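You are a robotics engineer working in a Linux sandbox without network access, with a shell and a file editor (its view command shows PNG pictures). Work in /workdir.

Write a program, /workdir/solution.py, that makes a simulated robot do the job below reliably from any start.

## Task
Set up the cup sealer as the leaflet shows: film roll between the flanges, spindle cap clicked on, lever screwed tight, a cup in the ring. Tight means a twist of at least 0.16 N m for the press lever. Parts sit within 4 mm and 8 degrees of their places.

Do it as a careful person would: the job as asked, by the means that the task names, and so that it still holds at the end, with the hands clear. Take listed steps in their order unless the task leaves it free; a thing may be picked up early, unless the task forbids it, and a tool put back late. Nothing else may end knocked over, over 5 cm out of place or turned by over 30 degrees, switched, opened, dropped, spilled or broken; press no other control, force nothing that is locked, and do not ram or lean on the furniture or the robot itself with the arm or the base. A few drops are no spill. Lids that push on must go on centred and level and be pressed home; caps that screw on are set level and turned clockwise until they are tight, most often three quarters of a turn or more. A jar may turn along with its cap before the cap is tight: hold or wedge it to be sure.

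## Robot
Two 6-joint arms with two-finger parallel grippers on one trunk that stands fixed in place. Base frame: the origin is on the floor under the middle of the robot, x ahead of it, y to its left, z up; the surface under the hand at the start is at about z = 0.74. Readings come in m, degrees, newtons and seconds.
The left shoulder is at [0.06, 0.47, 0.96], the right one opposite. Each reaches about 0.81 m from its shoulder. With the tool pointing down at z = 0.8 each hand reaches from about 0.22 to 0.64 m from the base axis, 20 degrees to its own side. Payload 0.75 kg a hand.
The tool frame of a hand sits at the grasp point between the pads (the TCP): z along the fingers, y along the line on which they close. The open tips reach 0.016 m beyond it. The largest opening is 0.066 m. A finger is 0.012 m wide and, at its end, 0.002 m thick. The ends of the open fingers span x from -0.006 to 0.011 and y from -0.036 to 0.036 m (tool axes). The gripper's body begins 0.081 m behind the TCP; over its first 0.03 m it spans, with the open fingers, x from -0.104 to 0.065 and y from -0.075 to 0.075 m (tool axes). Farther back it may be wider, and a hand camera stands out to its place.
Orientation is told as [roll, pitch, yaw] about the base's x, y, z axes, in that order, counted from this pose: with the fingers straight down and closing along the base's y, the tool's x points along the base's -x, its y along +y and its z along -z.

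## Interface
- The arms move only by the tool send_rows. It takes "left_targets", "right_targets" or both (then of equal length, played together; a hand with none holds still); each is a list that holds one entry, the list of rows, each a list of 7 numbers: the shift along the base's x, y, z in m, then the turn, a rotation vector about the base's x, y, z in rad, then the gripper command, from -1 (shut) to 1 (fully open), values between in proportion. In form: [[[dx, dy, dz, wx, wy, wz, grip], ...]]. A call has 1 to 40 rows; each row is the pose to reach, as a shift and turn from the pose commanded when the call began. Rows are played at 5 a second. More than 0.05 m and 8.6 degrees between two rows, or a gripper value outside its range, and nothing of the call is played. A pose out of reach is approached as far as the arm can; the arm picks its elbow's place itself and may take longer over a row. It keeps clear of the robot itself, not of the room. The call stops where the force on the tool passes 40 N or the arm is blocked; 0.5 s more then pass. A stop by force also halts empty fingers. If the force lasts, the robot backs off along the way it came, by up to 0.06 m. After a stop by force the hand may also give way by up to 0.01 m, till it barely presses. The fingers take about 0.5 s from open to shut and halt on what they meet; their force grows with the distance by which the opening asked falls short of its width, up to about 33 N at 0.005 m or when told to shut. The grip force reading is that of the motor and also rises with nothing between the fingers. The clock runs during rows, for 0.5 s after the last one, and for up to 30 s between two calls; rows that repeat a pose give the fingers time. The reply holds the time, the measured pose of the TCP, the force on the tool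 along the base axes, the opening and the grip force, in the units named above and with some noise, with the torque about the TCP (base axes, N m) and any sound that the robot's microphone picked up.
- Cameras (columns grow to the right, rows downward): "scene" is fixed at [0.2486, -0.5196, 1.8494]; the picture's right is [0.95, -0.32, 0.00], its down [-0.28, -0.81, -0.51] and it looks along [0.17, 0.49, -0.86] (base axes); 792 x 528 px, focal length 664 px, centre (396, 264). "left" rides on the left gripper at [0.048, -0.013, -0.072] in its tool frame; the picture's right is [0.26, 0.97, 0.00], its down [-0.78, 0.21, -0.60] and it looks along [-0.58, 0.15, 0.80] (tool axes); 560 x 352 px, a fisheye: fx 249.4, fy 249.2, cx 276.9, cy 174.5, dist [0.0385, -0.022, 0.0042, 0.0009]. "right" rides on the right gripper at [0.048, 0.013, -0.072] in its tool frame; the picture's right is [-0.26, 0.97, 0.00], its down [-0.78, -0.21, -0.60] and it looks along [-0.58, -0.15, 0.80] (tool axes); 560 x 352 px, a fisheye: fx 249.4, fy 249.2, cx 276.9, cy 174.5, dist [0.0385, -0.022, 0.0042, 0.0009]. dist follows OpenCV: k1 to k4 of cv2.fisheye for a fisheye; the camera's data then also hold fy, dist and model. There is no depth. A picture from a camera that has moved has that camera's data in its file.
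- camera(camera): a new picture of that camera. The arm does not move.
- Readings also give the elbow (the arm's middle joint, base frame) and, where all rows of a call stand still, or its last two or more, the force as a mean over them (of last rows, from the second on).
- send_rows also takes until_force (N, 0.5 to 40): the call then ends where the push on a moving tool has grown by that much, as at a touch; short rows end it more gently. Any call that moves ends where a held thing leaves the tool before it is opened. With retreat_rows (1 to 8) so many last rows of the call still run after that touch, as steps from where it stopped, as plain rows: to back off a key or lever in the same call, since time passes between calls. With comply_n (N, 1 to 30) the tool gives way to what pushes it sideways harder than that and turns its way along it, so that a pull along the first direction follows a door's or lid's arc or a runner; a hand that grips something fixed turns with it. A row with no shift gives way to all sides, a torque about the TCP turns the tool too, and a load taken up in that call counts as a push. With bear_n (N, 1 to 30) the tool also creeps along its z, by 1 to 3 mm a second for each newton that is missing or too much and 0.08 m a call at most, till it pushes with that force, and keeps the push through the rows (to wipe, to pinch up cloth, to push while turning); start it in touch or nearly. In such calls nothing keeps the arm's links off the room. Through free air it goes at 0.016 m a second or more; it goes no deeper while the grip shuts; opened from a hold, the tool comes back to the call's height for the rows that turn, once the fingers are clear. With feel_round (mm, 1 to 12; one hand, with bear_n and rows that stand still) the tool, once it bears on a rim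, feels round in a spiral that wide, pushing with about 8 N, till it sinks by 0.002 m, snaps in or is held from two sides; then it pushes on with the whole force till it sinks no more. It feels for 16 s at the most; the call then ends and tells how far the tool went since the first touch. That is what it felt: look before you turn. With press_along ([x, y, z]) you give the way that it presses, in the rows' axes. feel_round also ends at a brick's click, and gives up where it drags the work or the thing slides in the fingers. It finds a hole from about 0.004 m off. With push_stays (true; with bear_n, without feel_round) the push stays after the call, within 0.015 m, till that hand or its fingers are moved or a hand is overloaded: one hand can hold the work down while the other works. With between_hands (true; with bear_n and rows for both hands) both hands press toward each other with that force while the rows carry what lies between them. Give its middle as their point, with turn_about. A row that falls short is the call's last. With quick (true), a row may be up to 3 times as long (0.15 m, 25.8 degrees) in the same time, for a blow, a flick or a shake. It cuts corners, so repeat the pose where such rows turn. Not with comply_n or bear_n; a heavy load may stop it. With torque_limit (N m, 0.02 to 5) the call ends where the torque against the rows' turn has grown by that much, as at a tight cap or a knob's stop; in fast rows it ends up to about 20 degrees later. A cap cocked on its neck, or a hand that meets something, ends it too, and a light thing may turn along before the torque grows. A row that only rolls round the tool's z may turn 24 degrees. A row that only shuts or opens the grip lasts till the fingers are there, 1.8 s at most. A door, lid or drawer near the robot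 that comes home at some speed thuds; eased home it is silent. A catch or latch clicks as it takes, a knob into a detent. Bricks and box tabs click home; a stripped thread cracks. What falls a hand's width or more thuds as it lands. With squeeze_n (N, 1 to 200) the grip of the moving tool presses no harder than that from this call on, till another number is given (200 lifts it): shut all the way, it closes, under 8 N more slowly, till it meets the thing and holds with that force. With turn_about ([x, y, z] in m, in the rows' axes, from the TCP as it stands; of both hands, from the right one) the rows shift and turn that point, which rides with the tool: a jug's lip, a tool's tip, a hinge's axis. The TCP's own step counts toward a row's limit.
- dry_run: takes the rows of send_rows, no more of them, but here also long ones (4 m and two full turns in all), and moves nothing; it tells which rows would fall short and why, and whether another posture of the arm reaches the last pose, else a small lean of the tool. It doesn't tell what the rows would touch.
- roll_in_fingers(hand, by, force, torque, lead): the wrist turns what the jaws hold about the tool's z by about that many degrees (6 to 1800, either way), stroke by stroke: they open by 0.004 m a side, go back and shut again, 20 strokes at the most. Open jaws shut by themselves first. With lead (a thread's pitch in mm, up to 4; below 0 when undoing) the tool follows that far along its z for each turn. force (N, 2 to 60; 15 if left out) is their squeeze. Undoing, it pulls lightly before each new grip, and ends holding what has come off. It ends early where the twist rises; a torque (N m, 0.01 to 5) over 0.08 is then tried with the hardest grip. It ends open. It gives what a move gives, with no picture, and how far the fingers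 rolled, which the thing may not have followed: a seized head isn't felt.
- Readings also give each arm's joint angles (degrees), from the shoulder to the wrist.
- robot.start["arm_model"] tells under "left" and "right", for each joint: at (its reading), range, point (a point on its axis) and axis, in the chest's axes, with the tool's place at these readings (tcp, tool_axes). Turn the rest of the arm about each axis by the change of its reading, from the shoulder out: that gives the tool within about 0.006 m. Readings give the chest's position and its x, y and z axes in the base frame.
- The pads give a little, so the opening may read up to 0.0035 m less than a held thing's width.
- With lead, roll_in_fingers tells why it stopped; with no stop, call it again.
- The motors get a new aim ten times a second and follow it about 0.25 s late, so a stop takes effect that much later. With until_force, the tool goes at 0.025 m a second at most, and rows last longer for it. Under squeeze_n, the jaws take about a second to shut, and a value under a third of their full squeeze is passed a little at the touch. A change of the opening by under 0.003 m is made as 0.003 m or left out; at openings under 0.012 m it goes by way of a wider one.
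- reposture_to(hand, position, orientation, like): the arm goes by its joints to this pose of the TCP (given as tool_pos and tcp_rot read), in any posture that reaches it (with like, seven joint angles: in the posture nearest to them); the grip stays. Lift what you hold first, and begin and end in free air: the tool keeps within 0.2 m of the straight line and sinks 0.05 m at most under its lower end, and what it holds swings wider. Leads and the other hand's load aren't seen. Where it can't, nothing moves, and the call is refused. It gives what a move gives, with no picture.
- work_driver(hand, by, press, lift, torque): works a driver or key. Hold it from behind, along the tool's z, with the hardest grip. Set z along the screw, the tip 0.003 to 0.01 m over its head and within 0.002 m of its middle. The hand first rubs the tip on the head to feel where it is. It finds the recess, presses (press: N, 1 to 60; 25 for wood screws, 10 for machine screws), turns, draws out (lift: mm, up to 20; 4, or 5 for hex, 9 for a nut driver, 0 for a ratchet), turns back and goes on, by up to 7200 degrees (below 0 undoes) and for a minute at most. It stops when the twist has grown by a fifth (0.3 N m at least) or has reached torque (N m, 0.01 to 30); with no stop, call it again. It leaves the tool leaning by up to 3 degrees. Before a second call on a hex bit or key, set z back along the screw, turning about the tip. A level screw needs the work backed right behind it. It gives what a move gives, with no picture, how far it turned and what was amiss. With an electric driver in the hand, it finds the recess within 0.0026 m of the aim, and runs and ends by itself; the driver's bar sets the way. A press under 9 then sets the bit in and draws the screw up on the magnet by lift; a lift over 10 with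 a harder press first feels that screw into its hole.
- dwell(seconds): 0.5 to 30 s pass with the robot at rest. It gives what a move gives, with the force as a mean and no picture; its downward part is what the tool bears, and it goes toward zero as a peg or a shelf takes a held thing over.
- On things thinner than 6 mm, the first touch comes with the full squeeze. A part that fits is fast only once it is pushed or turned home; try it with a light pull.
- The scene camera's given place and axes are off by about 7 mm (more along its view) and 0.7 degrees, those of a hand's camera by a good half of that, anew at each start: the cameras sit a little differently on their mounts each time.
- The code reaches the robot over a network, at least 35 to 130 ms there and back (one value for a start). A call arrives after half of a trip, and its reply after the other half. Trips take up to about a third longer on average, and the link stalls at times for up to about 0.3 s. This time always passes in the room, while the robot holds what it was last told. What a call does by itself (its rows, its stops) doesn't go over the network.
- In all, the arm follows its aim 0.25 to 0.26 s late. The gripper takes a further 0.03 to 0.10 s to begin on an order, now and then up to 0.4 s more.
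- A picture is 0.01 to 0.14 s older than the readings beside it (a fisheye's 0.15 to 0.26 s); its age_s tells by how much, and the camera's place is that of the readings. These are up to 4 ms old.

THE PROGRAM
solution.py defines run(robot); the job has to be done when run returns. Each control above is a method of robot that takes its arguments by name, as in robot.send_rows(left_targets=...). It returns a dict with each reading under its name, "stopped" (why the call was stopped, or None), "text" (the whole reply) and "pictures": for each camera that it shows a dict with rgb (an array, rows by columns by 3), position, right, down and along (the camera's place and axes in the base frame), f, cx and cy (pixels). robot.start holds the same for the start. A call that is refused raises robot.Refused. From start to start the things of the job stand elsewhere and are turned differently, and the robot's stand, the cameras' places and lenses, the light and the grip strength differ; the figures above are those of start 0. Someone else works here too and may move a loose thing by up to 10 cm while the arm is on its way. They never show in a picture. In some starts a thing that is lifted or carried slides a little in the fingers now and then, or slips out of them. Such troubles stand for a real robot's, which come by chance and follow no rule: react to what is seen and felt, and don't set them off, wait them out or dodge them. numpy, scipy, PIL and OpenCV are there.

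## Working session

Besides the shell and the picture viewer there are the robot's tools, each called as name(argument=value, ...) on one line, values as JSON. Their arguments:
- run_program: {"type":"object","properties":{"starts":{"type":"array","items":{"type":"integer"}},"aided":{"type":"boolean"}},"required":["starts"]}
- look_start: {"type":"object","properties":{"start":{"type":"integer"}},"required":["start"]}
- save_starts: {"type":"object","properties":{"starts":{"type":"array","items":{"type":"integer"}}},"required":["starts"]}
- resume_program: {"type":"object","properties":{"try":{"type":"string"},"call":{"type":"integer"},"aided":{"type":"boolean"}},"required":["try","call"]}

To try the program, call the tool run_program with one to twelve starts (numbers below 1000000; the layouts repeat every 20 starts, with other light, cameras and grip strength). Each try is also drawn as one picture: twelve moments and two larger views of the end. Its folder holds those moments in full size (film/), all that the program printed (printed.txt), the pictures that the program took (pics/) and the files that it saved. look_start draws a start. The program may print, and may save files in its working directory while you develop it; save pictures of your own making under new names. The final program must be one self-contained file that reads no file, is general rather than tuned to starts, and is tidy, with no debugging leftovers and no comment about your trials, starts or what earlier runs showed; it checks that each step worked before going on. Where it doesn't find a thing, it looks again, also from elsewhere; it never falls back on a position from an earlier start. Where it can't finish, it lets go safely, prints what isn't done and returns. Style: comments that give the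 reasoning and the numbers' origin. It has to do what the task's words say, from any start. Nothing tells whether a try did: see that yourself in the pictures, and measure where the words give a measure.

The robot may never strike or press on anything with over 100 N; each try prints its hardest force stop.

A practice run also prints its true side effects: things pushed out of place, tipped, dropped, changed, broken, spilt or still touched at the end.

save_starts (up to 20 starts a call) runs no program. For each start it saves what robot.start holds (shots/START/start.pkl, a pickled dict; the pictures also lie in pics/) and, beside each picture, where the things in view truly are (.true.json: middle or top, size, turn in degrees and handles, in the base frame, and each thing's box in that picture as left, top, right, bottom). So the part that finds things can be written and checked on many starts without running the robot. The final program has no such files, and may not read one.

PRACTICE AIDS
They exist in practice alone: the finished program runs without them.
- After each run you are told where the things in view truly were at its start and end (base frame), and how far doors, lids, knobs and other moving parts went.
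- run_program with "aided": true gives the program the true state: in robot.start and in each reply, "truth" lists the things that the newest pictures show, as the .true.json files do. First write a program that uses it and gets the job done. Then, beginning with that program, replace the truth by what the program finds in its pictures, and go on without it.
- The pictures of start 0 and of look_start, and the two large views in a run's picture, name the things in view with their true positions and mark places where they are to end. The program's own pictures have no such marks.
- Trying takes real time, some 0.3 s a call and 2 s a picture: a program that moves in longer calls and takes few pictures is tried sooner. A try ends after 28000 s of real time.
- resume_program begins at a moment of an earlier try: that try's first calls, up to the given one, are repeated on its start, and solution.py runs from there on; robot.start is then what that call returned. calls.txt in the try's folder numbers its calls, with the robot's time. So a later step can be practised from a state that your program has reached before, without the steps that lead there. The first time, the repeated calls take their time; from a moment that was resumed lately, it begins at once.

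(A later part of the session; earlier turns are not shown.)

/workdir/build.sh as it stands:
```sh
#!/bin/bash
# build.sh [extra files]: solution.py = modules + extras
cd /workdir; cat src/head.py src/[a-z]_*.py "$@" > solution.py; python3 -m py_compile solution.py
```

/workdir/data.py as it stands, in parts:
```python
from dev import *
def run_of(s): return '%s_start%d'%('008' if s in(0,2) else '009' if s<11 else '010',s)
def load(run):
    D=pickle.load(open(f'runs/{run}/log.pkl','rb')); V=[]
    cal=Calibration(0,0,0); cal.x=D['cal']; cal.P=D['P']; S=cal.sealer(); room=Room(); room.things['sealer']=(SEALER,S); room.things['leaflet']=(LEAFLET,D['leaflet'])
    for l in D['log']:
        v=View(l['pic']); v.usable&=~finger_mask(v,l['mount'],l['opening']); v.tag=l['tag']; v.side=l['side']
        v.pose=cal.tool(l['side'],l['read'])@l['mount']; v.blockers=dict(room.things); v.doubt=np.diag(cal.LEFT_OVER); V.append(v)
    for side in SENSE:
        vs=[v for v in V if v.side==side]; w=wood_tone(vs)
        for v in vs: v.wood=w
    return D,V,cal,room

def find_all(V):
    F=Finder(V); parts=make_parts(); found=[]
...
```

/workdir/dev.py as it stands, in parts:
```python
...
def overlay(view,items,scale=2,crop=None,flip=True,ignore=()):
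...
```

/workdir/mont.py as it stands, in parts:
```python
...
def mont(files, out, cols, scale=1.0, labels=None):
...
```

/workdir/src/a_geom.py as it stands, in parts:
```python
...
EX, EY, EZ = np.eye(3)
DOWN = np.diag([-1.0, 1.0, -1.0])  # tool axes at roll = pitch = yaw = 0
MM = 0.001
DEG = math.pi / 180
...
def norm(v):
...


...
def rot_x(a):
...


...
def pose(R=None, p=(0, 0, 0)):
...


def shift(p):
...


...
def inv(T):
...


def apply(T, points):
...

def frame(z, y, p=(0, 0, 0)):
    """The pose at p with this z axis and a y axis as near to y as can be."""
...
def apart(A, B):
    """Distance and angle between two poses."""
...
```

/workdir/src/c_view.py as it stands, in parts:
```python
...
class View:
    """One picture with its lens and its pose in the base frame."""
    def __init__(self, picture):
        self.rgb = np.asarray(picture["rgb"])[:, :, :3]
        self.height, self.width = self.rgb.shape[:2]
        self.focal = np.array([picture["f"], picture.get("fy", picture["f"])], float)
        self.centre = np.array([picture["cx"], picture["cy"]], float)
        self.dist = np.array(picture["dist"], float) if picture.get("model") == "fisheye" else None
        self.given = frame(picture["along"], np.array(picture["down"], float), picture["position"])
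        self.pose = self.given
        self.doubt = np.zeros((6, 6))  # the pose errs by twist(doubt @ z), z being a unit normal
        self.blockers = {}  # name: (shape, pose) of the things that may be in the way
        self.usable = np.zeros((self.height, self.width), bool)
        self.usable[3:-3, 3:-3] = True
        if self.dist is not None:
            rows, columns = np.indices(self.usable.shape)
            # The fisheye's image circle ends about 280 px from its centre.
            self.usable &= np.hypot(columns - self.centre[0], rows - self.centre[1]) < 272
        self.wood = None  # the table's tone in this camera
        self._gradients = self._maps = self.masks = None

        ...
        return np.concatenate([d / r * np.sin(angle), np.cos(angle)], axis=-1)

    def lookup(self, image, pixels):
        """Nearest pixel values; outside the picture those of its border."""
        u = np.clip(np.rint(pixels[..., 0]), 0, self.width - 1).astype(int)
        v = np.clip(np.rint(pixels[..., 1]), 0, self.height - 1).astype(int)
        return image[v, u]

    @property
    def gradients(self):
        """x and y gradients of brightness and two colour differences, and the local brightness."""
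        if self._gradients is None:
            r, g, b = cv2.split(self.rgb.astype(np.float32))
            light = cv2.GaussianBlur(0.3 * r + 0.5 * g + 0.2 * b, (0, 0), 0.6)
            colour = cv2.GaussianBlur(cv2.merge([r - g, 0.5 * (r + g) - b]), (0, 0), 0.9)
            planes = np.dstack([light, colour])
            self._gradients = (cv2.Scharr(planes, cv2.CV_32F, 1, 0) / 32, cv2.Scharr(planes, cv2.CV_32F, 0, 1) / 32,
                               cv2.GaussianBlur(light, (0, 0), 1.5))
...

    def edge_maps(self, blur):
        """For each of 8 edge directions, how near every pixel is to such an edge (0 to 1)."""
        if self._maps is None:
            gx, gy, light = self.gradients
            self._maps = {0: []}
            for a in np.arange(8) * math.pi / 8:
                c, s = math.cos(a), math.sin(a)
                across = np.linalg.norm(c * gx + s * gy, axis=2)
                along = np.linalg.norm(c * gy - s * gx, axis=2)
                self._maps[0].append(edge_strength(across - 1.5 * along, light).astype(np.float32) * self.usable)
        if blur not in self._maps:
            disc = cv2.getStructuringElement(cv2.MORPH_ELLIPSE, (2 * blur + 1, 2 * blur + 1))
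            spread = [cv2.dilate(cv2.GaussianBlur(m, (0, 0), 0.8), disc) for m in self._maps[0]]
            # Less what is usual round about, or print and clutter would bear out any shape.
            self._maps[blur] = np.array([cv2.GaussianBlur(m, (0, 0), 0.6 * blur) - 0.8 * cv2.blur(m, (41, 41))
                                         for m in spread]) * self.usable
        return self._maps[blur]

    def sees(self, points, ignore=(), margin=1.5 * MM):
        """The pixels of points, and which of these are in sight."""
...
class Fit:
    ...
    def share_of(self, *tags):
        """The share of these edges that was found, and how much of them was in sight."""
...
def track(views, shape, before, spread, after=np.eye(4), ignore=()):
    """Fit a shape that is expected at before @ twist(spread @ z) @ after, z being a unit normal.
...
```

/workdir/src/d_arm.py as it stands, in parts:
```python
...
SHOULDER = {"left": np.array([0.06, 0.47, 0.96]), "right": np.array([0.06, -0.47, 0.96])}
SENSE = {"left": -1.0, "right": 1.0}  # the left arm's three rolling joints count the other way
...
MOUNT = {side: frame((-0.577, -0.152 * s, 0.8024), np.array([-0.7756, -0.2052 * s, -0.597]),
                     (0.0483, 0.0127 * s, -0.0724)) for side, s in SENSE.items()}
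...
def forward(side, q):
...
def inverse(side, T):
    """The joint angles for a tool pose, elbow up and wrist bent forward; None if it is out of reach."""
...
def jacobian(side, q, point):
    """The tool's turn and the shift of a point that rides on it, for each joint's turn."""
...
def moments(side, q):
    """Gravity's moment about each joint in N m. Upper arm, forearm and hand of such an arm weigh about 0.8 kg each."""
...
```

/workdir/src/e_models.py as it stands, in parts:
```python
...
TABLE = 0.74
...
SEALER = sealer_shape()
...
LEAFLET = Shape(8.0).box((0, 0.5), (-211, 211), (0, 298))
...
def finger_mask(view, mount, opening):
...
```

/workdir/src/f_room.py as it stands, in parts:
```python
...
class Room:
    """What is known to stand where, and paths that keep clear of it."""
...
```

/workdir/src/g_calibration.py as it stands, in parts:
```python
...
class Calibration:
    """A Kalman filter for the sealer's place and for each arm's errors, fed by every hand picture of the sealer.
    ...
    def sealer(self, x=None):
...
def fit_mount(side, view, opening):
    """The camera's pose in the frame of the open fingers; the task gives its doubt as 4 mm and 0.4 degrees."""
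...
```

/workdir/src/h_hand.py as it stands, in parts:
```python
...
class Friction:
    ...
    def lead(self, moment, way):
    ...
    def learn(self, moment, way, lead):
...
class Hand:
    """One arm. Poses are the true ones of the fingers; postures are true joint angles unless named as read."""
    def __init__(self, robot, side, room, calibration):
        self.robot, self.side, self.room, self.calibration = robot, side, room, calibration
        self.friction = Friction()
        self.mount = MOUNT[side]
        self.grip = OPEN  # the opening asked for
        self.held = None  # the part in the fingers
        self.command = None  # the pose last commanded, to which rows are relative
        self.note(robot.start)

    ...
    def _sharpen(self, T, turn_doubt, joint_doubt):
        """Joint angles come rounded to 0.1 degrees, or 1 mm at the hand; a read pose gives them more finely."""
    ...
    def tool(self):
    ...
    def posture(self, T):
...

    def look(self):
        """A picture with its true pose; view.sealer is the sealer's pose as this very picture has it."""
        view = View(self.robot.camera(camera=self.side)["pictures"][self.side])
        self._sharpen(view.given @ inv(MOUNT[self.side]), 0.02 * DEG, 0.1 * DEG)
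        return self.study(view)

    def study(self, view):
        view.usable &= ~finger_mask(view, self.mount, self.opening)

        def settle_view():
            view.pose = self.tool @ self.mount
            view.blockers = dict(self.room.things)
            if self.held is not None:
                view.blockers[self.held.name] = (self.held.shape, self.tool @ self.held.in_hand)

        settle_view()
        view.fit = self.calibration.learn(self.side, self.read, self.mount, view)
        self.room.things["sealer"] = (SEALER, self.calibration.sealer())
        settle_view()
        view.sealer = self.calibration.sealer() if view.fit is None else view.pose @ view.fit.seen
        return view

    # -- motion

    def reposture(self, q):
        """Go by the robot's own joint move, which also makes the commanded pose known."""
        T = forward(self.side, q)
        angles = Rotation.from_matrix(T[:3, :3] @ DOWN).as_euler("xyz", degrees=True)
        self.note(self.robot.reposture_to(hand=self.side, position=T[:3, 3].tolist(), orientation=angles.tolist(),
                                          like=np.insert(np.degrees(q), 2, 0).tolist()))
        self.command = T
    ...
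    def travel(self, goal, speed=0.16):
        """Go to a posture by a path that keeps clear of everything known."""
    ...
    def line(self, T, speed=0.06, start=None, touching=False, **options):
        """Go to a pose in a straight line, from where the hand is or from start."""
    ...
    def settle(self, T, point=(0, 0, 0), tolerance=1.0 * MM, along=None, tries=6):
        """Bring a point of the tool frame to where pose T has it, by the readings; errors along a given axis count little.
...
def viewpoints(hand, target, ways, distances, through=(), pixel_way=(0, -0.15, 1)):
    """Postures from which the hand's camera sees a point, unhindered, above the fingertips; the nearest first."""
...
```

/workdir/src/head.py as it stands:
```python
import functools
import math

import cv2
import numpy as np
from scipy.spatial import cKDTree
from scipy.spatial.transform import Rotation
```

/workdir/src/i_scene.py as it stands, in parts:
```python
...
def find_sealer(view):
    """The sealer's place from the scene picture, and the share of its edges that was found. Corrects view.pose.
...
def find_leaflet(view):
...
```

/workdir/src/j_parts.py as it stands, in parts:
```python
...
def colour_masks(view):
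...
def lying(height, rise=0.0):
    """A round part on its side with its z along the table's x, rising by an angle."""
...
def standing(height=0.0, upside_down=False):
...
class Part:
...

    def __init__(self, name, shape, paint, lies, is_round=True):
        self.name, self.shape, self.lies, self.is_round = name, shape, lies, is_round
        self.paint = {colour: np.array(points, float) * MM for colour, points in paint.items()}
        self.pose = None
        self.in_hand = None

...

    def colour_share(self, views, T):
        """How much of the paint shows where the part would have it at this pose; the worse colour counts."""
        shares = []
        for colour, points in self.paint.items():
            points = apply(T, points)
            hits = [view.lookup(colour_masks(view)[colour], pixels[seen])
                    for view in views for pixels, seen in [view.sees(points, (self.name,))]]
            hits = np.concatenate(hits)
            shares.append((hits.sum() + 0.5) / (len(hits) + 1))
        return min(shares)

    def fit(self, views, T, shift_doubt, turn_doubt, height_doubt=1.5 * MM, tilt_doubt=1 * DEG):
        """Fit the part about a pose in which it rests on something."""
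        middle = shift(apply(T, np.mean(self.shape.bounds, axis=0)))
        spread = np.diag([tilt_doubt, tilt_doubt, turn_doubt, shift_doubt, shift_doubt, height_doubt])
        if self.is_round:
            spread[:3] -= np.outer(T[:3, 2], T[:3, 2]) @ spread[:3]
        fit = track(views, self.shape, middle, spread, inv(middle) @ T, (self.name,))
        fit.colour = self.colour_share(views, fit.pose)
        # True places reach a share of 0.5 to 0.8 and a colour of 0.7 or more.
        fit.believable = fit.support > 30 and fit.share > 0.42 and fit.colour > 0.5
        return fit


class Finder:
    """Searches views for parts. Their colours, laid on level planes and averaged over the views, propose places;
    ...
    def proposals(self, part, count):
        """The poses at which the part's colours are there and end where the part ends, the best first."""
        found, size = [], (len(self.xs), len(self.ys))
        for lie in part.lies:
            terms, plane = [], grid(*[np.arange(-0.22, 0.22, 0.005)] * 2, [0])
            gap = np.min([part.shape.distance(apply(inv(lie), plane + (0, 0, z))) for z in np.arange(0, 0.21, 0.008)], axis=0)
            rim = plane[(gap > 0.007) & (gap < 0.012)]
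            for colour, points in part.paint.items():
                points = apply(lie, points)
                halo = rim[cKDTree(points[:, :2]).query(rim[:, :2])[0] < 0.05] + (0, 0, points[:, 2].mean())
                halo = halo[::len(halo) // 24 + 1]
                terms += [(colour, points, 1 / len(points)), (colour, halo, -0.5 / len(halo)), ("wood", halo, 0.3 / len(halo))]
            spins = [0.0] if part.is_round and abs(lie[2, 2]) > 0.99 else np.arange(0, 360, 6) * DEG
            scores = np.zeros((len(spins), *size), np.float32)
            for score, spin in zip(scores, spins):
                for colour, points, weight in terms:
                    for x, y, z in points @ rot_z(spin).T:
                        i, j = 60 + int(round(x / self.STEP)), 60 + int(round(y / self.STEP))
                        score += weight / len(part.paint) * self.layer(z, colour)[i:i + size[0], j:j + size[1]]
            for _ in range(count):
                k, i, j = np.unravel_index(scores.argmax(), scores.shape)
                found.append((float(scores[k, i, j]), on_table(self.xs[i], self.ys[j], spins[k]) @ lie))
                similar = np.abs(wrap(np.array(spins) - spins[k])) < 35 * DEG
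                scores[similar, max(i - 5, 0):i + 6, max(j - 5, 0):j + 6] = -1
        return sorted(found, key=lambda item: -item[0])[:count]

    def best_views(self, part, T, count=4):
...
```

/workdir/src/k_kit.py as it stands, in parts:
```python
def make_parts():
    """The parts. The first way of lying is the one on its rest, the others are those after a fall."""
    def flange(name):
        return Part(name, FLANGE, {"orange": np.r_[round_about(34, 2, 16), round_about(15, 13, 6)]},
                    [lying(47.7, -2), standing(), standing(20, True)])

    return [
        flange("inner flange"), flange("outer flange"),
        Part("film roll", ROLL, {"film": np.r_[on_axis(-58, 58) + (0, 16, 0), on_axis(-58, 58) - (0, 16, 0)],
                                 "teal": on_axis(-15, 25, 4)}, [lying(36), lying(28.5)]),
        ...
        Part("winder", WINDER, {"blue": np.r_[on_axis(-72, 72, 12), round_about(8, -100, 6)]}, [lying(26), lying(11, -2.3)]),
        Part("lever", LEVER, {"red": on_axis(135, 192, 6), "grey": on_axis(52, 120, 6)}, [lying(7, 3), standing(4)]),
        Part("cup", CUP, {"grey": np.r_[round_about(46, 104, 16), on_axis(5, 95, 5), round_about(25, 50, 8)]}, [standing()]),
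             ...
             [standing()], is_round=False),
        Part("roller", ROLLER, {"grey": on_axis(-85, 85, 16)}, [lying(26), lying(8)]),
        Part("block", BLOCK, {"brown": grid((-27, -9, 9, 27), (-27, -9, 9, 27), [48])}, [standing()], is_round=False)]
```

```bash
cd /workdir && export OMP_NUM_THREADS=1 OPENBLAS_NUM_THREADS=1; cat > t.py <<'E'
from data import *
ims=[]
for s,n in ((0,'lever'),(9,'lever'),(1,'roller'),(18,'roller'),(8,'roller'),(4,'roller')):
    D,V,cal,room=load(run_of(s)); F=Finder(V); p=[p for p in make_parts() if p.name==n][0]
    print(s,n,[t['centre'] for t in D['truth'] if n in t['name']][:1])
    for k,(sc,T) in enumerate(F.proposals(p,8)):
        vs=F.best_views(p,T); f=p.fit(vs,T,.004,4*DEG,.002,1.5*DEG)
        print('   %.2f e%.2f c%.2f s%3d'%(sc,f.share,f.colour,f.support),f.pose[:3,3].round(3),f.pose[:3,2].round(2))
        if k==0: ims+=[overlay(v,[(p.shape,f.pose)],4,'auto').resize((400,400)) for v in vs]
mont(ims,'tmp/a.png',4,.8)
E
python3 t.py
```

```text
0 lever [[0.436, 0.479, 0.844]]
   0.69 e0.42 c0.02 s 91 [0.59  0.188 0.745] [0.57 0.82 0.06]
   0.68 e0.42 c0.02 s109 [0.622 0.225 0.747] [0.49 0.87 0.05]
   0.64 e0.42 c0.02 s106 [0.721 0.37  0.747] [-0.64 -0.77  0.04]
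   0.63 e0.58 c0.02 s107 [0.436 0.48  0.744] [-0.02 -0.    1.  ]
   0.62 e0.40 c0.02 s109 [0.618 0.192 0.747] [0.34 0.94 0.06]
   0.61 e0.50 c0.02 s117 [0.696 0.346 0.747] [-0.54 -0.84  0.05]
   0.60 e0.24 c0.03 s 60 [0.276 0.23  0.746] [-0.21  0.97  0.06]
   0.60 e0.22 c0.03 s 51 [0.368 0.251 0.747] [-0.95  0.3   0.05]
9 lever [[0.495, 0.51, 0.844]]
   0.66 e0.61 c0.14 s117 [0.488 0.504 0.743] [0.02 0.   1.  ]
   0.65 e0.36 c0.02 s 86 [0.802 0.385 0.749] [-0.54 -0.84  0.03]
   0.65 e0.46 c0.03 s109 [0.715 0.222 0.748] [0.42 0.91 0.05]
   0.65 e0.41 c0.03 s103 [0.694 0.174 0.749] [0.4  0.92 0.04]
   0.64 e0.24 c0.02 s 70 [0.252 0.259 0.748] [0.79 0.61 0.05]
   0.64 e0.26 c0.02 s 79 [0.26  0.31  0.747] [0.99 0.14 0.06]
   0.63 e0.41 c0.02 s100 [0.787 0.367 0.748] [-0.47 -0.88  0.05]
   0.63 e0.40 c0.02 s101 [0.696 0.16  0.748] [0.31 0.95 0.05]
1 roller [[0.652, 0.228, 0.766]]
   1.17 e0.49 c0.99 s108 [ 0.718 -0.097  0.747] [0.04 1.   0.  ]
   1.15 e0.59 c0.98 s125 [ 0.704 -0.334  0.747] [0.03 1.   0.01]
   1.13 e0.47 c0.96 s110 [ 0.708 -0.107  0.764] [0.03 1.   0.01]
   1.13 e0.49 c0.99 s117 [ 0.713 -0.196  0.747] [0.04 1.   0.01]
   1.13 e0.48 c0.99 s100 [ 0.717 -0.127  0.746] [ 0.04  1.   -0.01]
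   1.13 e0.54 c0.99 s125 [ 0.707 -0.279  0.748] [0.02 1.   0.  ]
   1.12 e0.47 c0.99 s107 [ 0.716 -0.147  0.748] [0.04 1.   0.  ]
   1.12 e0.48 c0.99 s112 [ 0.715 -0.173  0.748] [0.04 1.   0.02]
18 roller [[0.681, 0.271, 0.766]]
   1.14 e0.49 c0.99 s113 [ 0.724 -0.132  0.748] [0.11 0.99 0.  ]
   1.14 e0.49 c0.99 s108 [ 0.73  -0.077  0.748] [ 0.11  0.99 -0.  ]
   1.14 e0.53 c0.84 s112 [0.674 0.272 0.766] [-0.37 -0.93 -0.01]
   1.13 e0.49 c0.99 s111 [ 0.727 -0.1    0.748] [ 0.11  0.99 -0.  ]
   1.12 e0.52 c0.84 s112 [0.674 0.272 0.766] [0.37 0.93 0.01]
   1.12 e0.55 c0.99 s128 [ 0.717 -0.161  0.749] [0.11 0.99 0.  ]
   1.11 e0.52 c0.99 s124 [ 0.714 -0.201  0.747] [0.11 0.99 0.  ]
   1.08 e0.49 c0.99 s117 [ 0.711 -0.248  0.747] [ 0.1   0.99 -0.  ]
8 roller [[0.674, 0.198, 0.766]]
   1.16 e0.53 c0.90 s123 [0.682 0.192 0.765] [-0.15 -0.99  0.01]
   1.14 e0.53 c0.90 s123 [0.682 0.192 0.765] [ 0.15  0.99 -0.01]
   1.12 e0.53 c0.94 s120 [0.691 0.186 0.748] [-0.16 -0.99  0.01]
   1.11 e0.53 c0.94 s121 [0.691 0.186 0.748] [ 0.16  0.99 -0.01]
   1.04 e0.48 c0.89 s110 [0.686 0.216 0.765] [ 0.16  0.99 -0.  ]
   1.04 e0.48 c0.88 s110 [0.686 0.216 0.765] [-0.16 -0.99  0.  ]
   1.03 e0.49 c0.83 s113 [0.678 0.165 0.766] [-0.18 -0.98  0.01]
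   1.02 e0.49 c0.84 s109 [0.688 0.164 0.748] [-0.17 -0.99  0.01]
4 roller [[0.636, 0.313, 0.766]]
   1.20 e0.47 c0.93 s114 [0.637 0.318 0.764] [0.05 1.   0.  ]
   1.20 e0.47 c0.93 s114 [0.637 0.318 0.764] [-0.05 -1.   -0.  ]
   1.06 e0.47 c0.88 s111 [0.638 0.334 0.764] [ 0.05  1.   -0.  ]
   1.06 e0.43 c0.87 s105 [0.637 0.292 0.763] [-0.03 -1.   -0.03]
   1.04 e0.43 c0.87 s105 [0.637 0.292 0.763] [0.03 1.   0.03]
   1.04 e0.47 c0.90 s112 [0.64  0.335 0.765] [-0.   -1.    0.01]
   0.95 e0.37 c0.92 s 57 [0.808 0.703 0.748] [-1.   -0.01  0.  ]
   0.95 e0.43 c0.73 s 95 [0.64  0.364 0.766] [0.02 1.   0.02]
```

View /workdir/tmp/a.png

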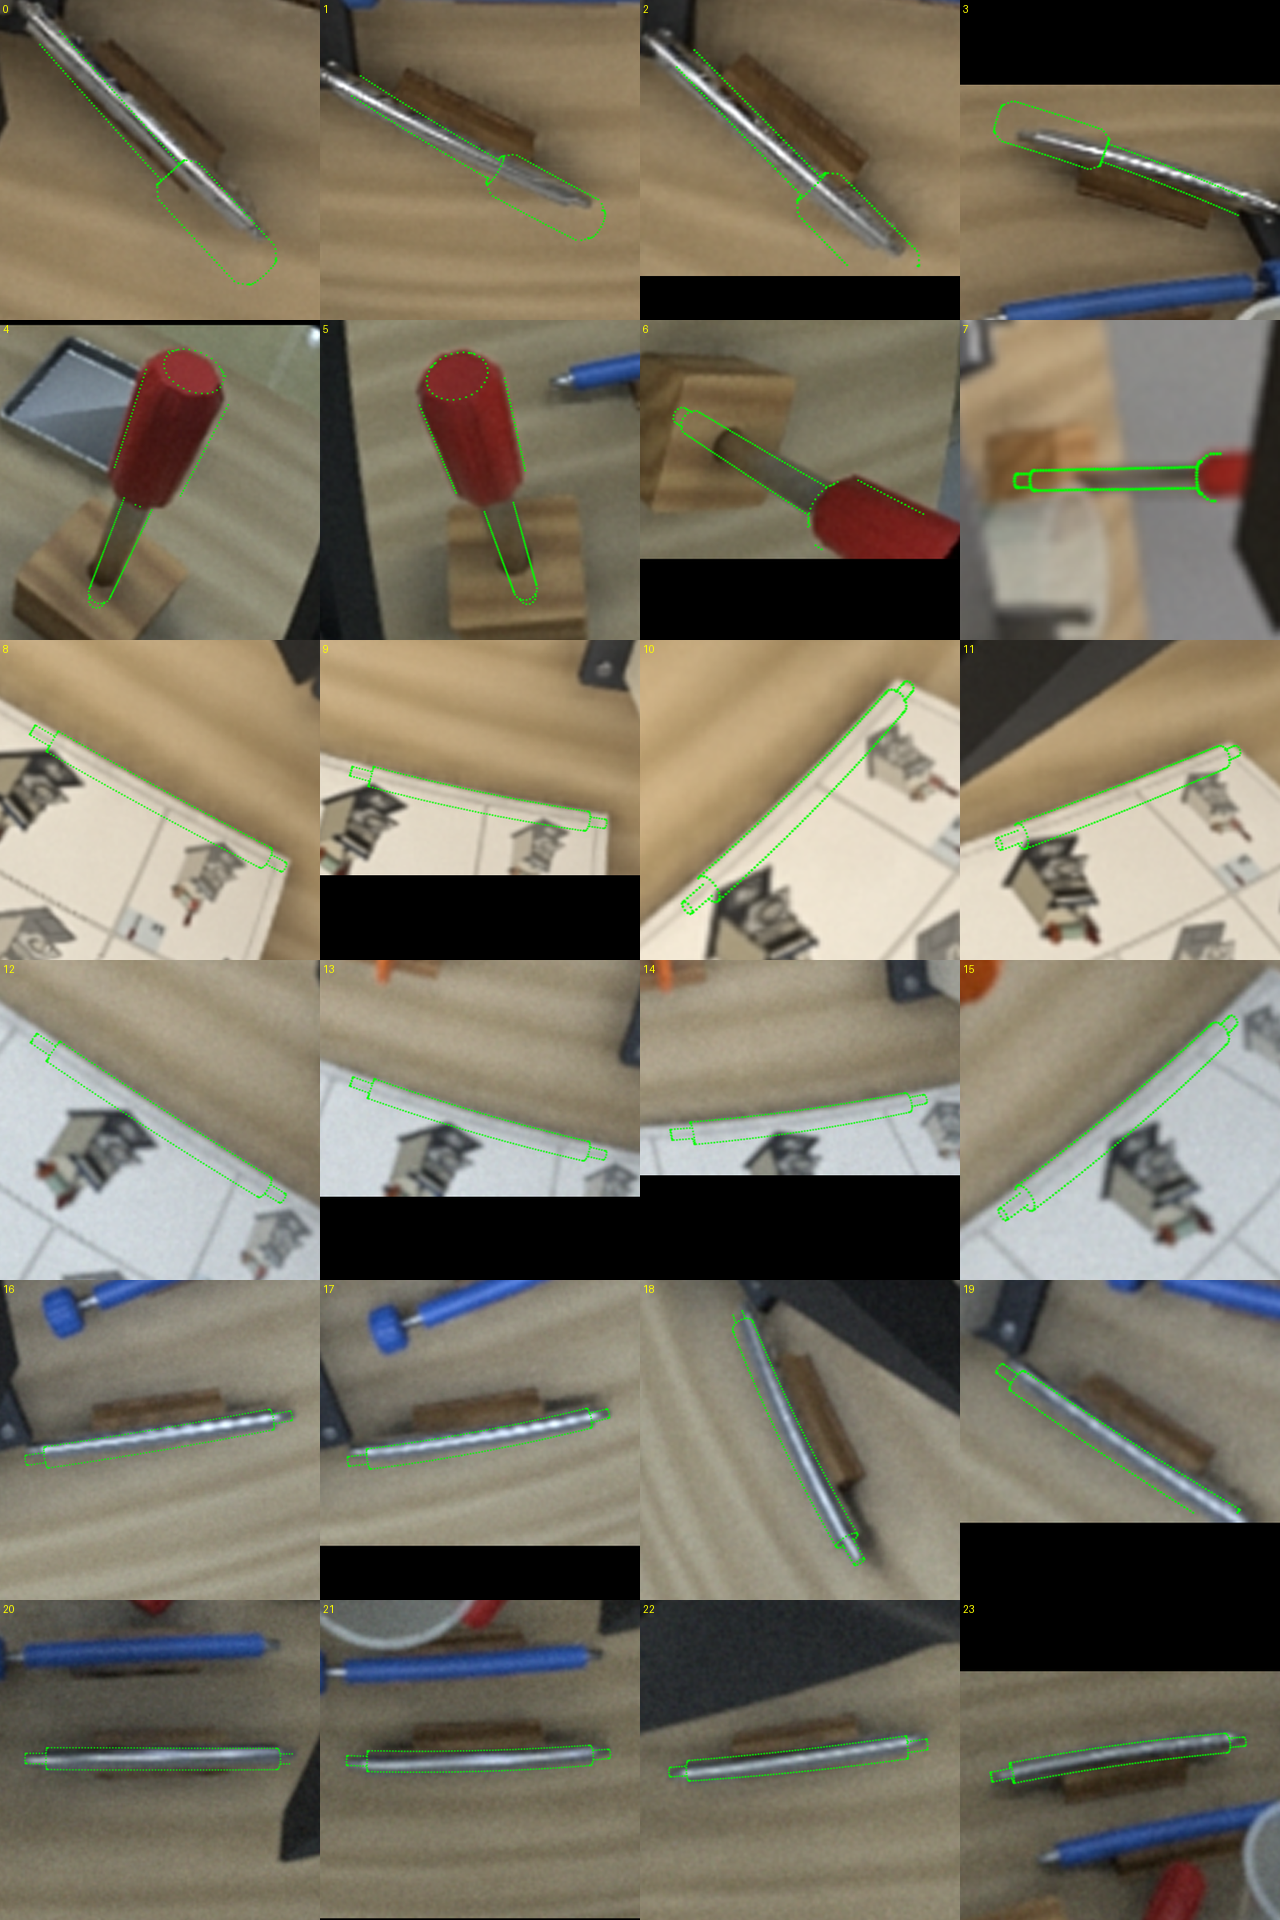

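```bash
cd /workdir && export OMP_NUM_THREADS=1 OPENBLAS_NUM_THREADS=1; python3 - <<'E'
p='src/head.py'; s=open(p).read()
s=s.replace("import functools","import copy\nimport functools"); open(p,'w').write(s)
p='src/c_view.py'; s=open(p).read()
old=s[s.index("    @property\n    def gradients"):s.index("    def edge_maps")]
new='''    def _differentiate(self, planes, light):
        self._gradients = cv2.Scharr(planes, cv2.CV_32F, 1, 0) / 32, cv2.Scharr(planes, cv2.CV_32F, 0, 1) / 32, light

    @property
    def gradients(self):
        """x and y gradients of brightness and two colour differences, and the local brightness."""
        if self._gradients is None:
            r, g, b = cv2.split(self.rgb.astype(np.float32))
            light = cv2.GaussianBlur(0.3 * r + 0.5 * g + 0.2 * b, (0, 0), 0.6)
            colour = cv2.GaussianBlur(cv2.merge([r - g, 0.5 * (r + g) - b]), (0, 0), 0.9)
            self._differentiate(np.dstack([light, colour]), cv2.GaussianBlur(light, (0, 0), 1.5))
        return self._gradients

    def hues(self):
        """The same view with the edges of hue alone: the glint on a steel rod outshines its outline but has no hue."""
        if self._hues is None:
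            self._hues = copy.copy(self)
            r, g, b = cv2.split(110 * np.log(cv2.GaussianBlur(self.rgb.astype(np.float32), (0, 0), 0.8) + 20))
            self._hues._differentiate(cv2.merge([r - g, b - g]), np.full(r.shape, 60, np.float32))
            self._hues._maps = None
        self._hues.pose, self._hues.doubt, self._hues.blockers = self.pose, self.doubt, self.blockers
        return self._hues

'''
s=s.replace(old,new).replace("self._gradients = self._maps = self.masks = None","self._gradients = self._maps = self._hues = self.masks = None")
open(p,'w').write(s)
p='src/j_parts.py'; s=open(p).read()
s=s.replace('''lies, is_round=True):
        self.name, self.shape, self.lies, self.is_round = name, shape, lies, is_round
''','''lies, is_round=True, glints=False):
        self.name, self.shape, self.lies, self.is_round, self.glints = name, shape, lies, is_round, glints
''')
old=s[s.index("    def colour_share"):s.index("    def fit(self")]
new='''    def colour_share(self, views, T):
        """How much of the part's first colour shows where it would be at this pose."""
        colour, points = next(iter(self.paint.items()))
        hits = np.concatenate([view.lookup(colour_masks(view)[colour], pixels[seen])
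                               for view in views for pixels, seen in [view.sees(apply(T, points), (self.name,))]])
        return (hits.sum() + 0.5) / (len(hits) + 1)

'''
s=s.replace(old,new)
s=s.replace("        fit = track(views, self.shape, middle","        fit = track([v.hues() for v in views] if self.glints else views, self.shape, middle")
s=s.replace('''            for colour, points in part.paint.items():
                points = apply(lie, points)''','''            for (colour, points), weight in zip(part.paint.items(), (1,) if len(part.paint) == 1 else (0.7, 0.3)):
                points = apply(lie, points)''').replace('''                terms += [(colour, points, 1 / len(points)), (colour, halo, -0.5 / len(halo)), ("wood", halo, 0.3 / len(halo))]''','''                terms += [(colour, points, weight / len(points)), (colour, halo, -0.5 * weight / len(halo)),
                          ("wood", halo, 0.3 * weight / len(halo))]''').replace("weight / len(part.paint) * self","weight * self")
open(p,'w').write(s)
p='src/k_kit.py'; s=open(p).read()
s=s.replace("[lying(7, 3), standing(4)])","[lying(7, 3), standing(4)], glints=True)").replace("[lying(26), lying(8)])","[lying(26), lying(8)], glints=True)")
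open(p,'w').write(s)
p='src/i_scene.py'; s=open(p).read()
s+='''def refit_leaflet(views, T):
    """The scene picture leaves the leaflet up to 2 cm off; the hands' pictures do better."""
    middle = shift(T[:3, 3])
    spread = np.diag([0.1 * DEG, 0.5 * DEG, 1.5 * DEG, 12 * MM, 12 * MM, 1.5 * MM])
    fit = track(views, LEAFLET, middle, spread, inv(middle) @ T, ("leaflet",))
    return fit.pose if fit.support > 60 and fit.share > 0.4 else T


'''
open(p,'w').write(s)
p='data.py'; s=open(p).read()
s=s.replace("    for side in SENSE:\n","    L=refit_leaflet([v for v in V if v.side=='right'],D['leaflet']); D['dl']=apart(L,D['leaflet']); D['leaflet']=L; room.things['leaflet']=(LEAFLET,L)\n    for v in V: v.blockers['leaflet']=(LEAFLET,L)\n    for side in SENSE:\n")
open(p,'w').write(s)
E
cat > t.py <<'E'
from data import *
import data
names={'inner flange':'orange flange','outer flange':'orange flange','cap':'spindle cap','winder':'blue winder','lever':'press lever','cup':'plastic cup','ring':'cup ring','pan':'drip pan','roller':'steel roller','block':'lever block'}
out={}; ims=[]
for s in range(20):
    t0=time.time(); D,V,cal,room=load(run_of(s)); line='%2d dl%2d'%(s,D['dl'][0]*1000); parts=find_all(V); out[s]={p.name:p.pose for p in parts}; out[s]['sealer']=cal.sealer(); out[s]['leaflet']=D['leaflet']
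    for p in parts:
        if p.f is None: line+=' | %s NONE'%p.name[:4]; continue
        d=min((norm(p.middle-t['centre']),t['yaw']) for t in D['truth'] if t['name']==names.get(p.name,p.name))
        if p.name in('lever','roller','winder'): line+=' |%s %2d %2d z%d'%(p.name[:3],p.f.share*100,d[0]*1000,p.middle[2]*1000-740)
        if p.name=='cap':
            T=p.pose if p.pose[1,2]>0 else p.pose@pose(rot_x(math.pi),(0,0,.0264))
            for T in (T,T@pose(rot_x(math.pi),(0,0,.0264))):
                f=p.fit([v for v in V if v.side=='right'],T,.001,3*DEG); line+=' cap %.2f mouth %.2f %2d'%(f.share,*f.share_of('mouth'))
        if p.name=='roller' and s<10:
            ims+=[overlay(o.view,[(p.shape,p.pose)],4,'auto',ignore=('roller',)).resize((400,400)) for o,_ in p.f.found[:1]]
    print(line,' %.0fs'%(time.time()-t0))
pickle.dump(out,open('tmp/poses.pkl','wb')); mont(ims,'tmp/a.png',5,.9)
E
python3 t.py
```

```text
 0 dl 4 cap 0.68 mouth 0.72 26 cap 0.65 mouth 0.55 19 |win 76  4 z24 |lev 45  3 z104 |rol 65  3 z24  14s
 1 dl67 cap 0.74 mouth 0.70 25 cap 0.76 mouth 0.83  9 |win 74  3 z22 |lev 69  3 z10 |rol 61  9 z24  16s
 2 dl13 cap 0.73 mouth 0.69 18 cap 0.75 mouth 0.82 17 |win 71  5 z24 |lev 63  5 z9 |rol 71  6 z23  15s
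 3 dl46 cap 0.74 mouth 0.75 18 cap 0.74 mouth 0.79 17 |win 73  9 z23 |lev 59  9 z11 |rol 69  9 z24  12s
 4 dl11 cap 0.71 mouth 0.77 20 cap 0.69 mouth 0.62 28 |win 71  4 z24 |lev 65  1 z11 |rol 71  4 z25  13s
 5 dl21 cap 0.70 mouth 0.75 18 cap 0.68 mouth 0.63 18 |win 77  3 z23 |lev 68  3 z10 |rol 66  8 z25  13s
 6 dl 6 cap 0.74 mouth 0.72 27 cap 0.76 mouth 0.83 26 |win 73  2 z23 |lev 67  3 z9 |rol 71  2 z23  13s
 7 dl 2 cap 0.74 mouth 0.75 32 cap 0.74 mouth 0.80  9 |win 72  7 z22 |lev 63  8 z11 |rol 70  5 z23  16s
 8 dl 4 cap 0.72 mouth 0.67 37 cap 0.74 mouth 0.00  0 |win 73  6 z24 |lev 73  5 z11 |rol 69  7 z24  17s
 9 dl 6 cap 0.74 mouth 0.75 40 cap 0.73 mouth 0.77 13 |win 76  6 z24 |lev 44  6 z103 |rol 71  7 z24  16s
10 dl10 cap 0.74 mouth 0.72 35 cap 0.75 mouth 0.63  2 |win 77  3 z23 |lev 68  4 z9 |rol 71  2 z24  15s
11 dl13 cap 0.73 mouth 0.79 31 cap 0.70 mouth 0.51 21 |win 76  5 z24 |lev 47 14 z12 |rol 70  5 z24  15s
12 dl18 cap 0.70 mouth 0.75 18 cap 0.68 mouth 0.56 17 |win 75  3 z24 |lev 69  4 z11 |rol 71  2 z24  14s
13 dl38 cap 0.76 mouth 0.77 16 cap 0.77 mouth 0.83 25 |win 76  4 z23 |lev 74  4 z9 |rol 70  4 z24  17s
14 dl 7 cap 0.77 mouth 0.75 18 cap 0.78 mouth 0.83  9 |win 72  9 z22 |lev 52 12 z100 |rol 69 10 z23  17s
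15 dl13 cap 0.73 mouth 0.72 32 cap 0.74 mouth 0.74 22 |win 72 10 z23 |lev 71 10 z10 |rol 69 11 z24  17s
16 dl16 cap 0.73 mouth 0.70 33 cap 0.74 mouth 0.00  0 |win 73  4 z23 |lev 70  5 z10 |rol 69  5 z24  15s
17 dl21 cap 0.74 mouth 0.74 38 cap 0.75 mouth 0.85  8 |win 75 17 z24 |lev 64 20 z11 |rol 70 19 z11  16s
18 dl25 cap 0.71 mouth 0.75 43 cap 0.67 mouth 0.42 30 |win 75 10 z22 |lev 69  8 z11 |rol 71  9 z23  16s
19 dl21 cap 0.75 mouth 0.76 17 cap 0.74 mouth 0.77 17 |win 74  1 z24 |lev 67  2 z10 |rol 68  2 z23  14s
```

View /workdir/tmp/a.png

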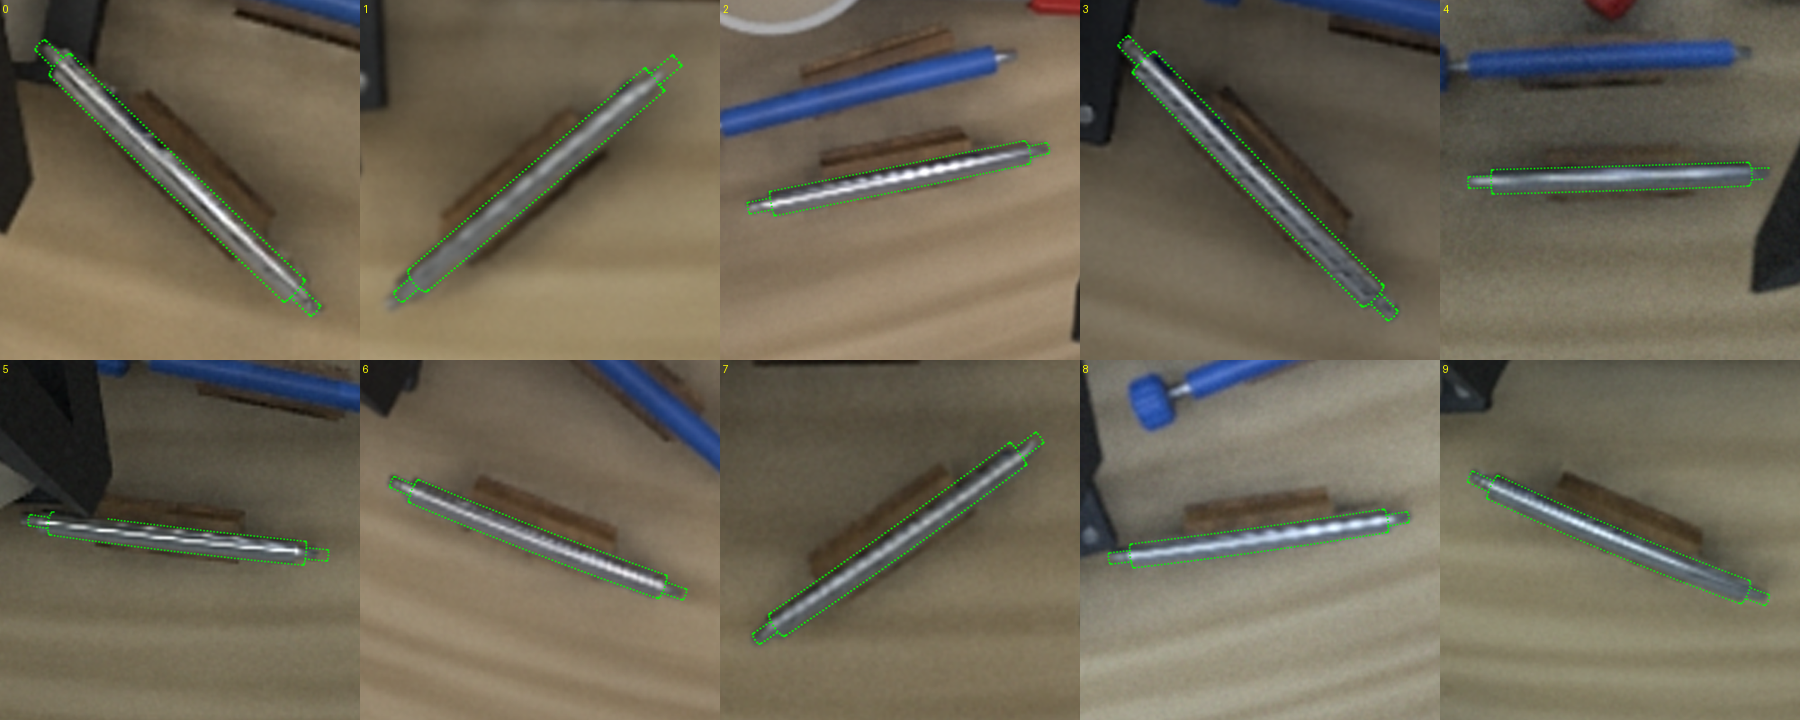

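```bash
cd /workdir && export OMP_NUM_THREADS=1 OPENBLAS_NUM_THREADS=1
python3 - <<'E'
p='src/h_hand.py'; s=open(p).read()
old=s[s.index("    def look(self):"):s.index("    # -- motion")]
new='''    def look(self):
        view = View(self.robot.camera(camera=self.side)["pictures"][self.side])
        self._sharpen(view.given @ inv(MOUNT[self.side]), 0.02 * DEG, 0.1 * DEG)
        return self.study(view)

    def study(self, view):
        """Tell a picture what is in its way, and find its true pose from the sealer in it."""
        view.usable &= ~finger_mask(view, self.mount, self.opening)
        view.blockers, view.wood = dict(self.room.things), self.wood
        if self.held is not None:
            view.blockers[self.held.name] = (self.held.shape, self.tool @ self.held.in_hand)
        self.calibration.learn(self.side, self.read, self.mount, view)
        view.blockers["sealer"] = self.room.things["sealer"] = (SEALER, self.calibration.sealer())
        return view

'''
s=s.replace(old,new).replace("        self.mount = MOUNT[side]\n","        self.mount, self.wood = MOUNT[side], None\n")
open(p,'w').write(s)
E
cat > src/exp7.py <<'E'

import pickle
def run(robot):
    V=View(robot.start['pictures']['scene']); place,share=find_sealer(V); room=Room(); cal=Calibration(*place)
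    room.things['sealer']=(SEALER,cal.sealer()); room.things['leaflet']=(LEAFLET,find_leaflet(V))
    hands=[Hand(robot,s,room,cal) for s in ('right','left')]
    for h in hands:
        v=View(robot.start['pictures'][h.side]); h.mount,sh=fit_mount(h.side,v,h.opening); h.study(v)
    for h in hands: h.reposture(inverse(h.side,pose(DOWN,(0.28,SHOULDER[h.side][1],1.15))))
    h=hands[0]; room.floor=TABLE+0.12; S=cal.sealer()
    for tg,way in (((-.03,0,.18),(.5,.6,-.6)),((.03,-.06,.2),(0.1,.7,-.7)),((-.08,0,.15),(.4,.8,-.5))):
        h.travel(viewpoints(h,apply(cal.sealer(),tg),[way],[.3,.36],('sealer',))[0]); h.look()
    S=cal.sealer(); L=[]; tag=['']
    send=h.send
    def logged(commands,**o):
        q0=h.read.copy(); t0=h.reply['time']; r=send(commands,**o)
        L.append(dict(tag=tag[0],cmds=np.array(commands),q0=q0,q=h.read.copy(),t0=t0,t=h.reply['time'],F=h.force,M=np.array(h.reply['right_wrist_torque']),stop=r)); return r
    h.send=logged
    az,pt=45*DEG,35*DEG; z=np.array([math.cos(az)*math.cos(pt),math.sin(az)*math.cos(pt),-math.sin(pt)])
    T0=S@frame(z,np.cross(EZ,z),(.11,-.18,.31)); h.grip=0; h.travel(h.posture(T0)); print((h.q/DEG).round())
    rng=np.random.default_rng(0)
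    for i in range(10):
        T=shift(rng.uniform(-.012,.012,3))@T0; tag[0]='line'; h.line(T,.03); out=[norm(h.tool[:3,3]-T[:3,3])]
        tag[0]='settle'
        for k in range(4): h.settle(T,tolerance=.0003,tries=1); out.append(norm(h.tool[:3,3]-T[:3,3]))
        print((np.array(out)*1000).round(1))
    # single joint staircases
    tag[0]='stairs'
    for j,amp in ((0,.06),(1,.25),(2,.12),(3,.08),(4,.1)):
        c=h.read+h.friction.lead(moments('right',h.read),0)
        for k in list(range(1,7))+list(range(5,-7,-1))+list(range(-5,1)):
            d=np.zeros(6); d[j]=k*amp*DEG; h.send([c+d]*2)
    # push on the side wall
    T1=S@frame(z,np.cross(EZ,z),(.10,-.125,.2)); tag[0]='go'; h.travel(h.posture(T1))
    T2=shift((0,.032,0))@T1; tag[0]='touch'; h.line(T2,.015,touching=True); q0=h.read.copy()
    print('touch at',(apply(inv(S)@h.tool,(0.003,0,.016))*1000).round(1),h.force)
    kp=np.array([43,120,230,15,40,10.]); tag[0]='push'
    for F in (0,2,4,7,10,14,18,22,26,30,20,10,4,0):
        q=h.read; J=jacobian('right',q,apply(forward('right',q),(0.003,0,.016)))
        c=q0+h.friction.lead(moments('right',q),0)+J[3:].T@(0,F,0)/kp
        last=L[-1]['cmds'][-1]; r=h.send([last+(c-last)*s for s in (.25,.5,.75,1,1,1)])
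        print(F,h.force,(apply(inv(S)@h.tool,(0.003,0,.016))*1000).round(1),((c-h.read)/DEG).round(1),r)
        if r: break
    pickle.dump(L,open('L.pkl','wb'))
    tag[0]='back'; h.line(T1,.05)
    print((h.tool[:3,3]-T1[:3,3])*1000)
E
./build.sh src/exp7.py
```

```text
(no output)
```

run_program(starts=[0])

```text
start 0: the program ran to its end; ended at 242 s after 188 calls; force stops 0; side effects: none; picture: runs/011_start0/film.png
truly, at the start (base frame, m): orange flange middle [0.523, -0.117, 0.788], turned 100.0 degrees; orange flange middle [0.538, -0.198, 0.788], turned 100.0 degrees; film roll middle [0.317, -0.122, 0.776], turned 180.0 degrees; steel roller middle [0.639, 0.268, 0.766], turned 47.0 degrees; blue winder middle [0.543, 0.315, 0.766], turned 86.0 degrees; drip pan middle [0.302, 0.485, 0.756], turned 94.0 degrees; cup ring middle [0.308, 0.321, 0.75], turned -87.0 degrees; plastic cup middle [0.44, 0.289, 0.792], turned -103.0 degrees; spindle cap middle [0.388, -0.287, 0.768], turned -72.0 degrees; press lever middle [0.436, 0.479, 0.844], turned -91.0 degrees; roll rest middle [0.317, -0.122, 0.746], turned -91.0 degrees
truly, at the end (base frame, m): orange flange middle [0.523, -0.117, 0.788], turned 100.0 degrees; orange flange middle [0.538, -0.198, 0.788], turned 100.0 degrees; film roll middle [0.317, -0.122, 0.776], turned 180.0 degrees; steel roller middle [0.639, 0.268, 0.766], turned 47.0 degrees; blue winder middle [0.543, 0.315, 0.766], turned 86.0 degrees; drip pan middle [0.302, 0.485, 0.756], turned 94.0 degrees; cup ring middle [0.308, 0.321, 0.75], turned -87.0 degrees; plastic cup middle [0.44, 0.289, 0.792], turned -103.0 degrees; spindle cap middle [0.388, -0.287, 0.768], turned -72.0 degrees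; press lever middle [0.436, 0.479, 0.844], turned -91.0 degrees; flange rest middle [0.53, -0.158, 0.753], turned -80.0 degrees; leaflet middle [0.749, -0.221, 0.873], turned -81.0 degrees; cap rest middle [0.388, -0.287, 0.746], turned -72.0 degrees; roll rest middle [0.317, -0.122, 0.746], turned -91.0 degrees; roller rest middle [0.639, 0.268, 0.75], turned -122.0 degrees; lever block middle [0.436, 0.478, 0.765], turned -91.0 degrees
[ 37.  21.  79.  14.  26. -17.]
[1.4 0.5 0.1 0.3 1. ]
[4.  1.2 1.5 0.3 1.6]
[0.5 0.6 0.7 1.  1.6]
[0.6 1.4 0.4 0.5 0.7]
[1.3 1.6 0.8 1.2 0.7]
[3.4 1.3 1.1 1.  0.9]
[0.9 1.  1.  0.9 0.8]
[0.5 0.5 0.5 0.4 0.4]
[0.7 0.5 1.  1.1 1. ]
[1.3 1.1 0.3 0.3 0.3]
touch at [110.2 -88.  189.2] [-0.5 -2.4 -0.5]
0 [ 0.1  0.6 -0.6] [110.2 -88.  189.4] [-0.  -1.6 -0.2 -1.  -0.3  1. ] None
2 [ 5.4 -2.3 -0.5] [110.1 -87.9 189.5] [ 1.2 -1.6 -0.3 -0.3 -0.5  0.3] None
4 [  6.4 -10.   -1.3] [110.4 -87.7 190.1] [ 2.4 -1.6 -0.4  1.6 -0.7 -1.2] None
7 [  5.6 -16.8  -4. ] [110.3 -87.4 190. ] [ 4.3 -1.7 -0.4  1.5 -1.2 -1.1] None
10 [  7.1 -21.3  -0.1] [110.3 -87.2 189.8] [ 6.3 -1.8 -0.6  1.4 -1.4 -1.1] None
14 [-0.3 -0.5  0.1] [111.2 -88.1 190.2] [ 8.9 -1.7 -0.9  2.6 -1.9 -1.5] stopped in row 5 (right hand): the arm was blocked (hand on something outside); the commanded pose is now the measured one
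[ 77.9156739  -75.4255629  -19.76885175]
```

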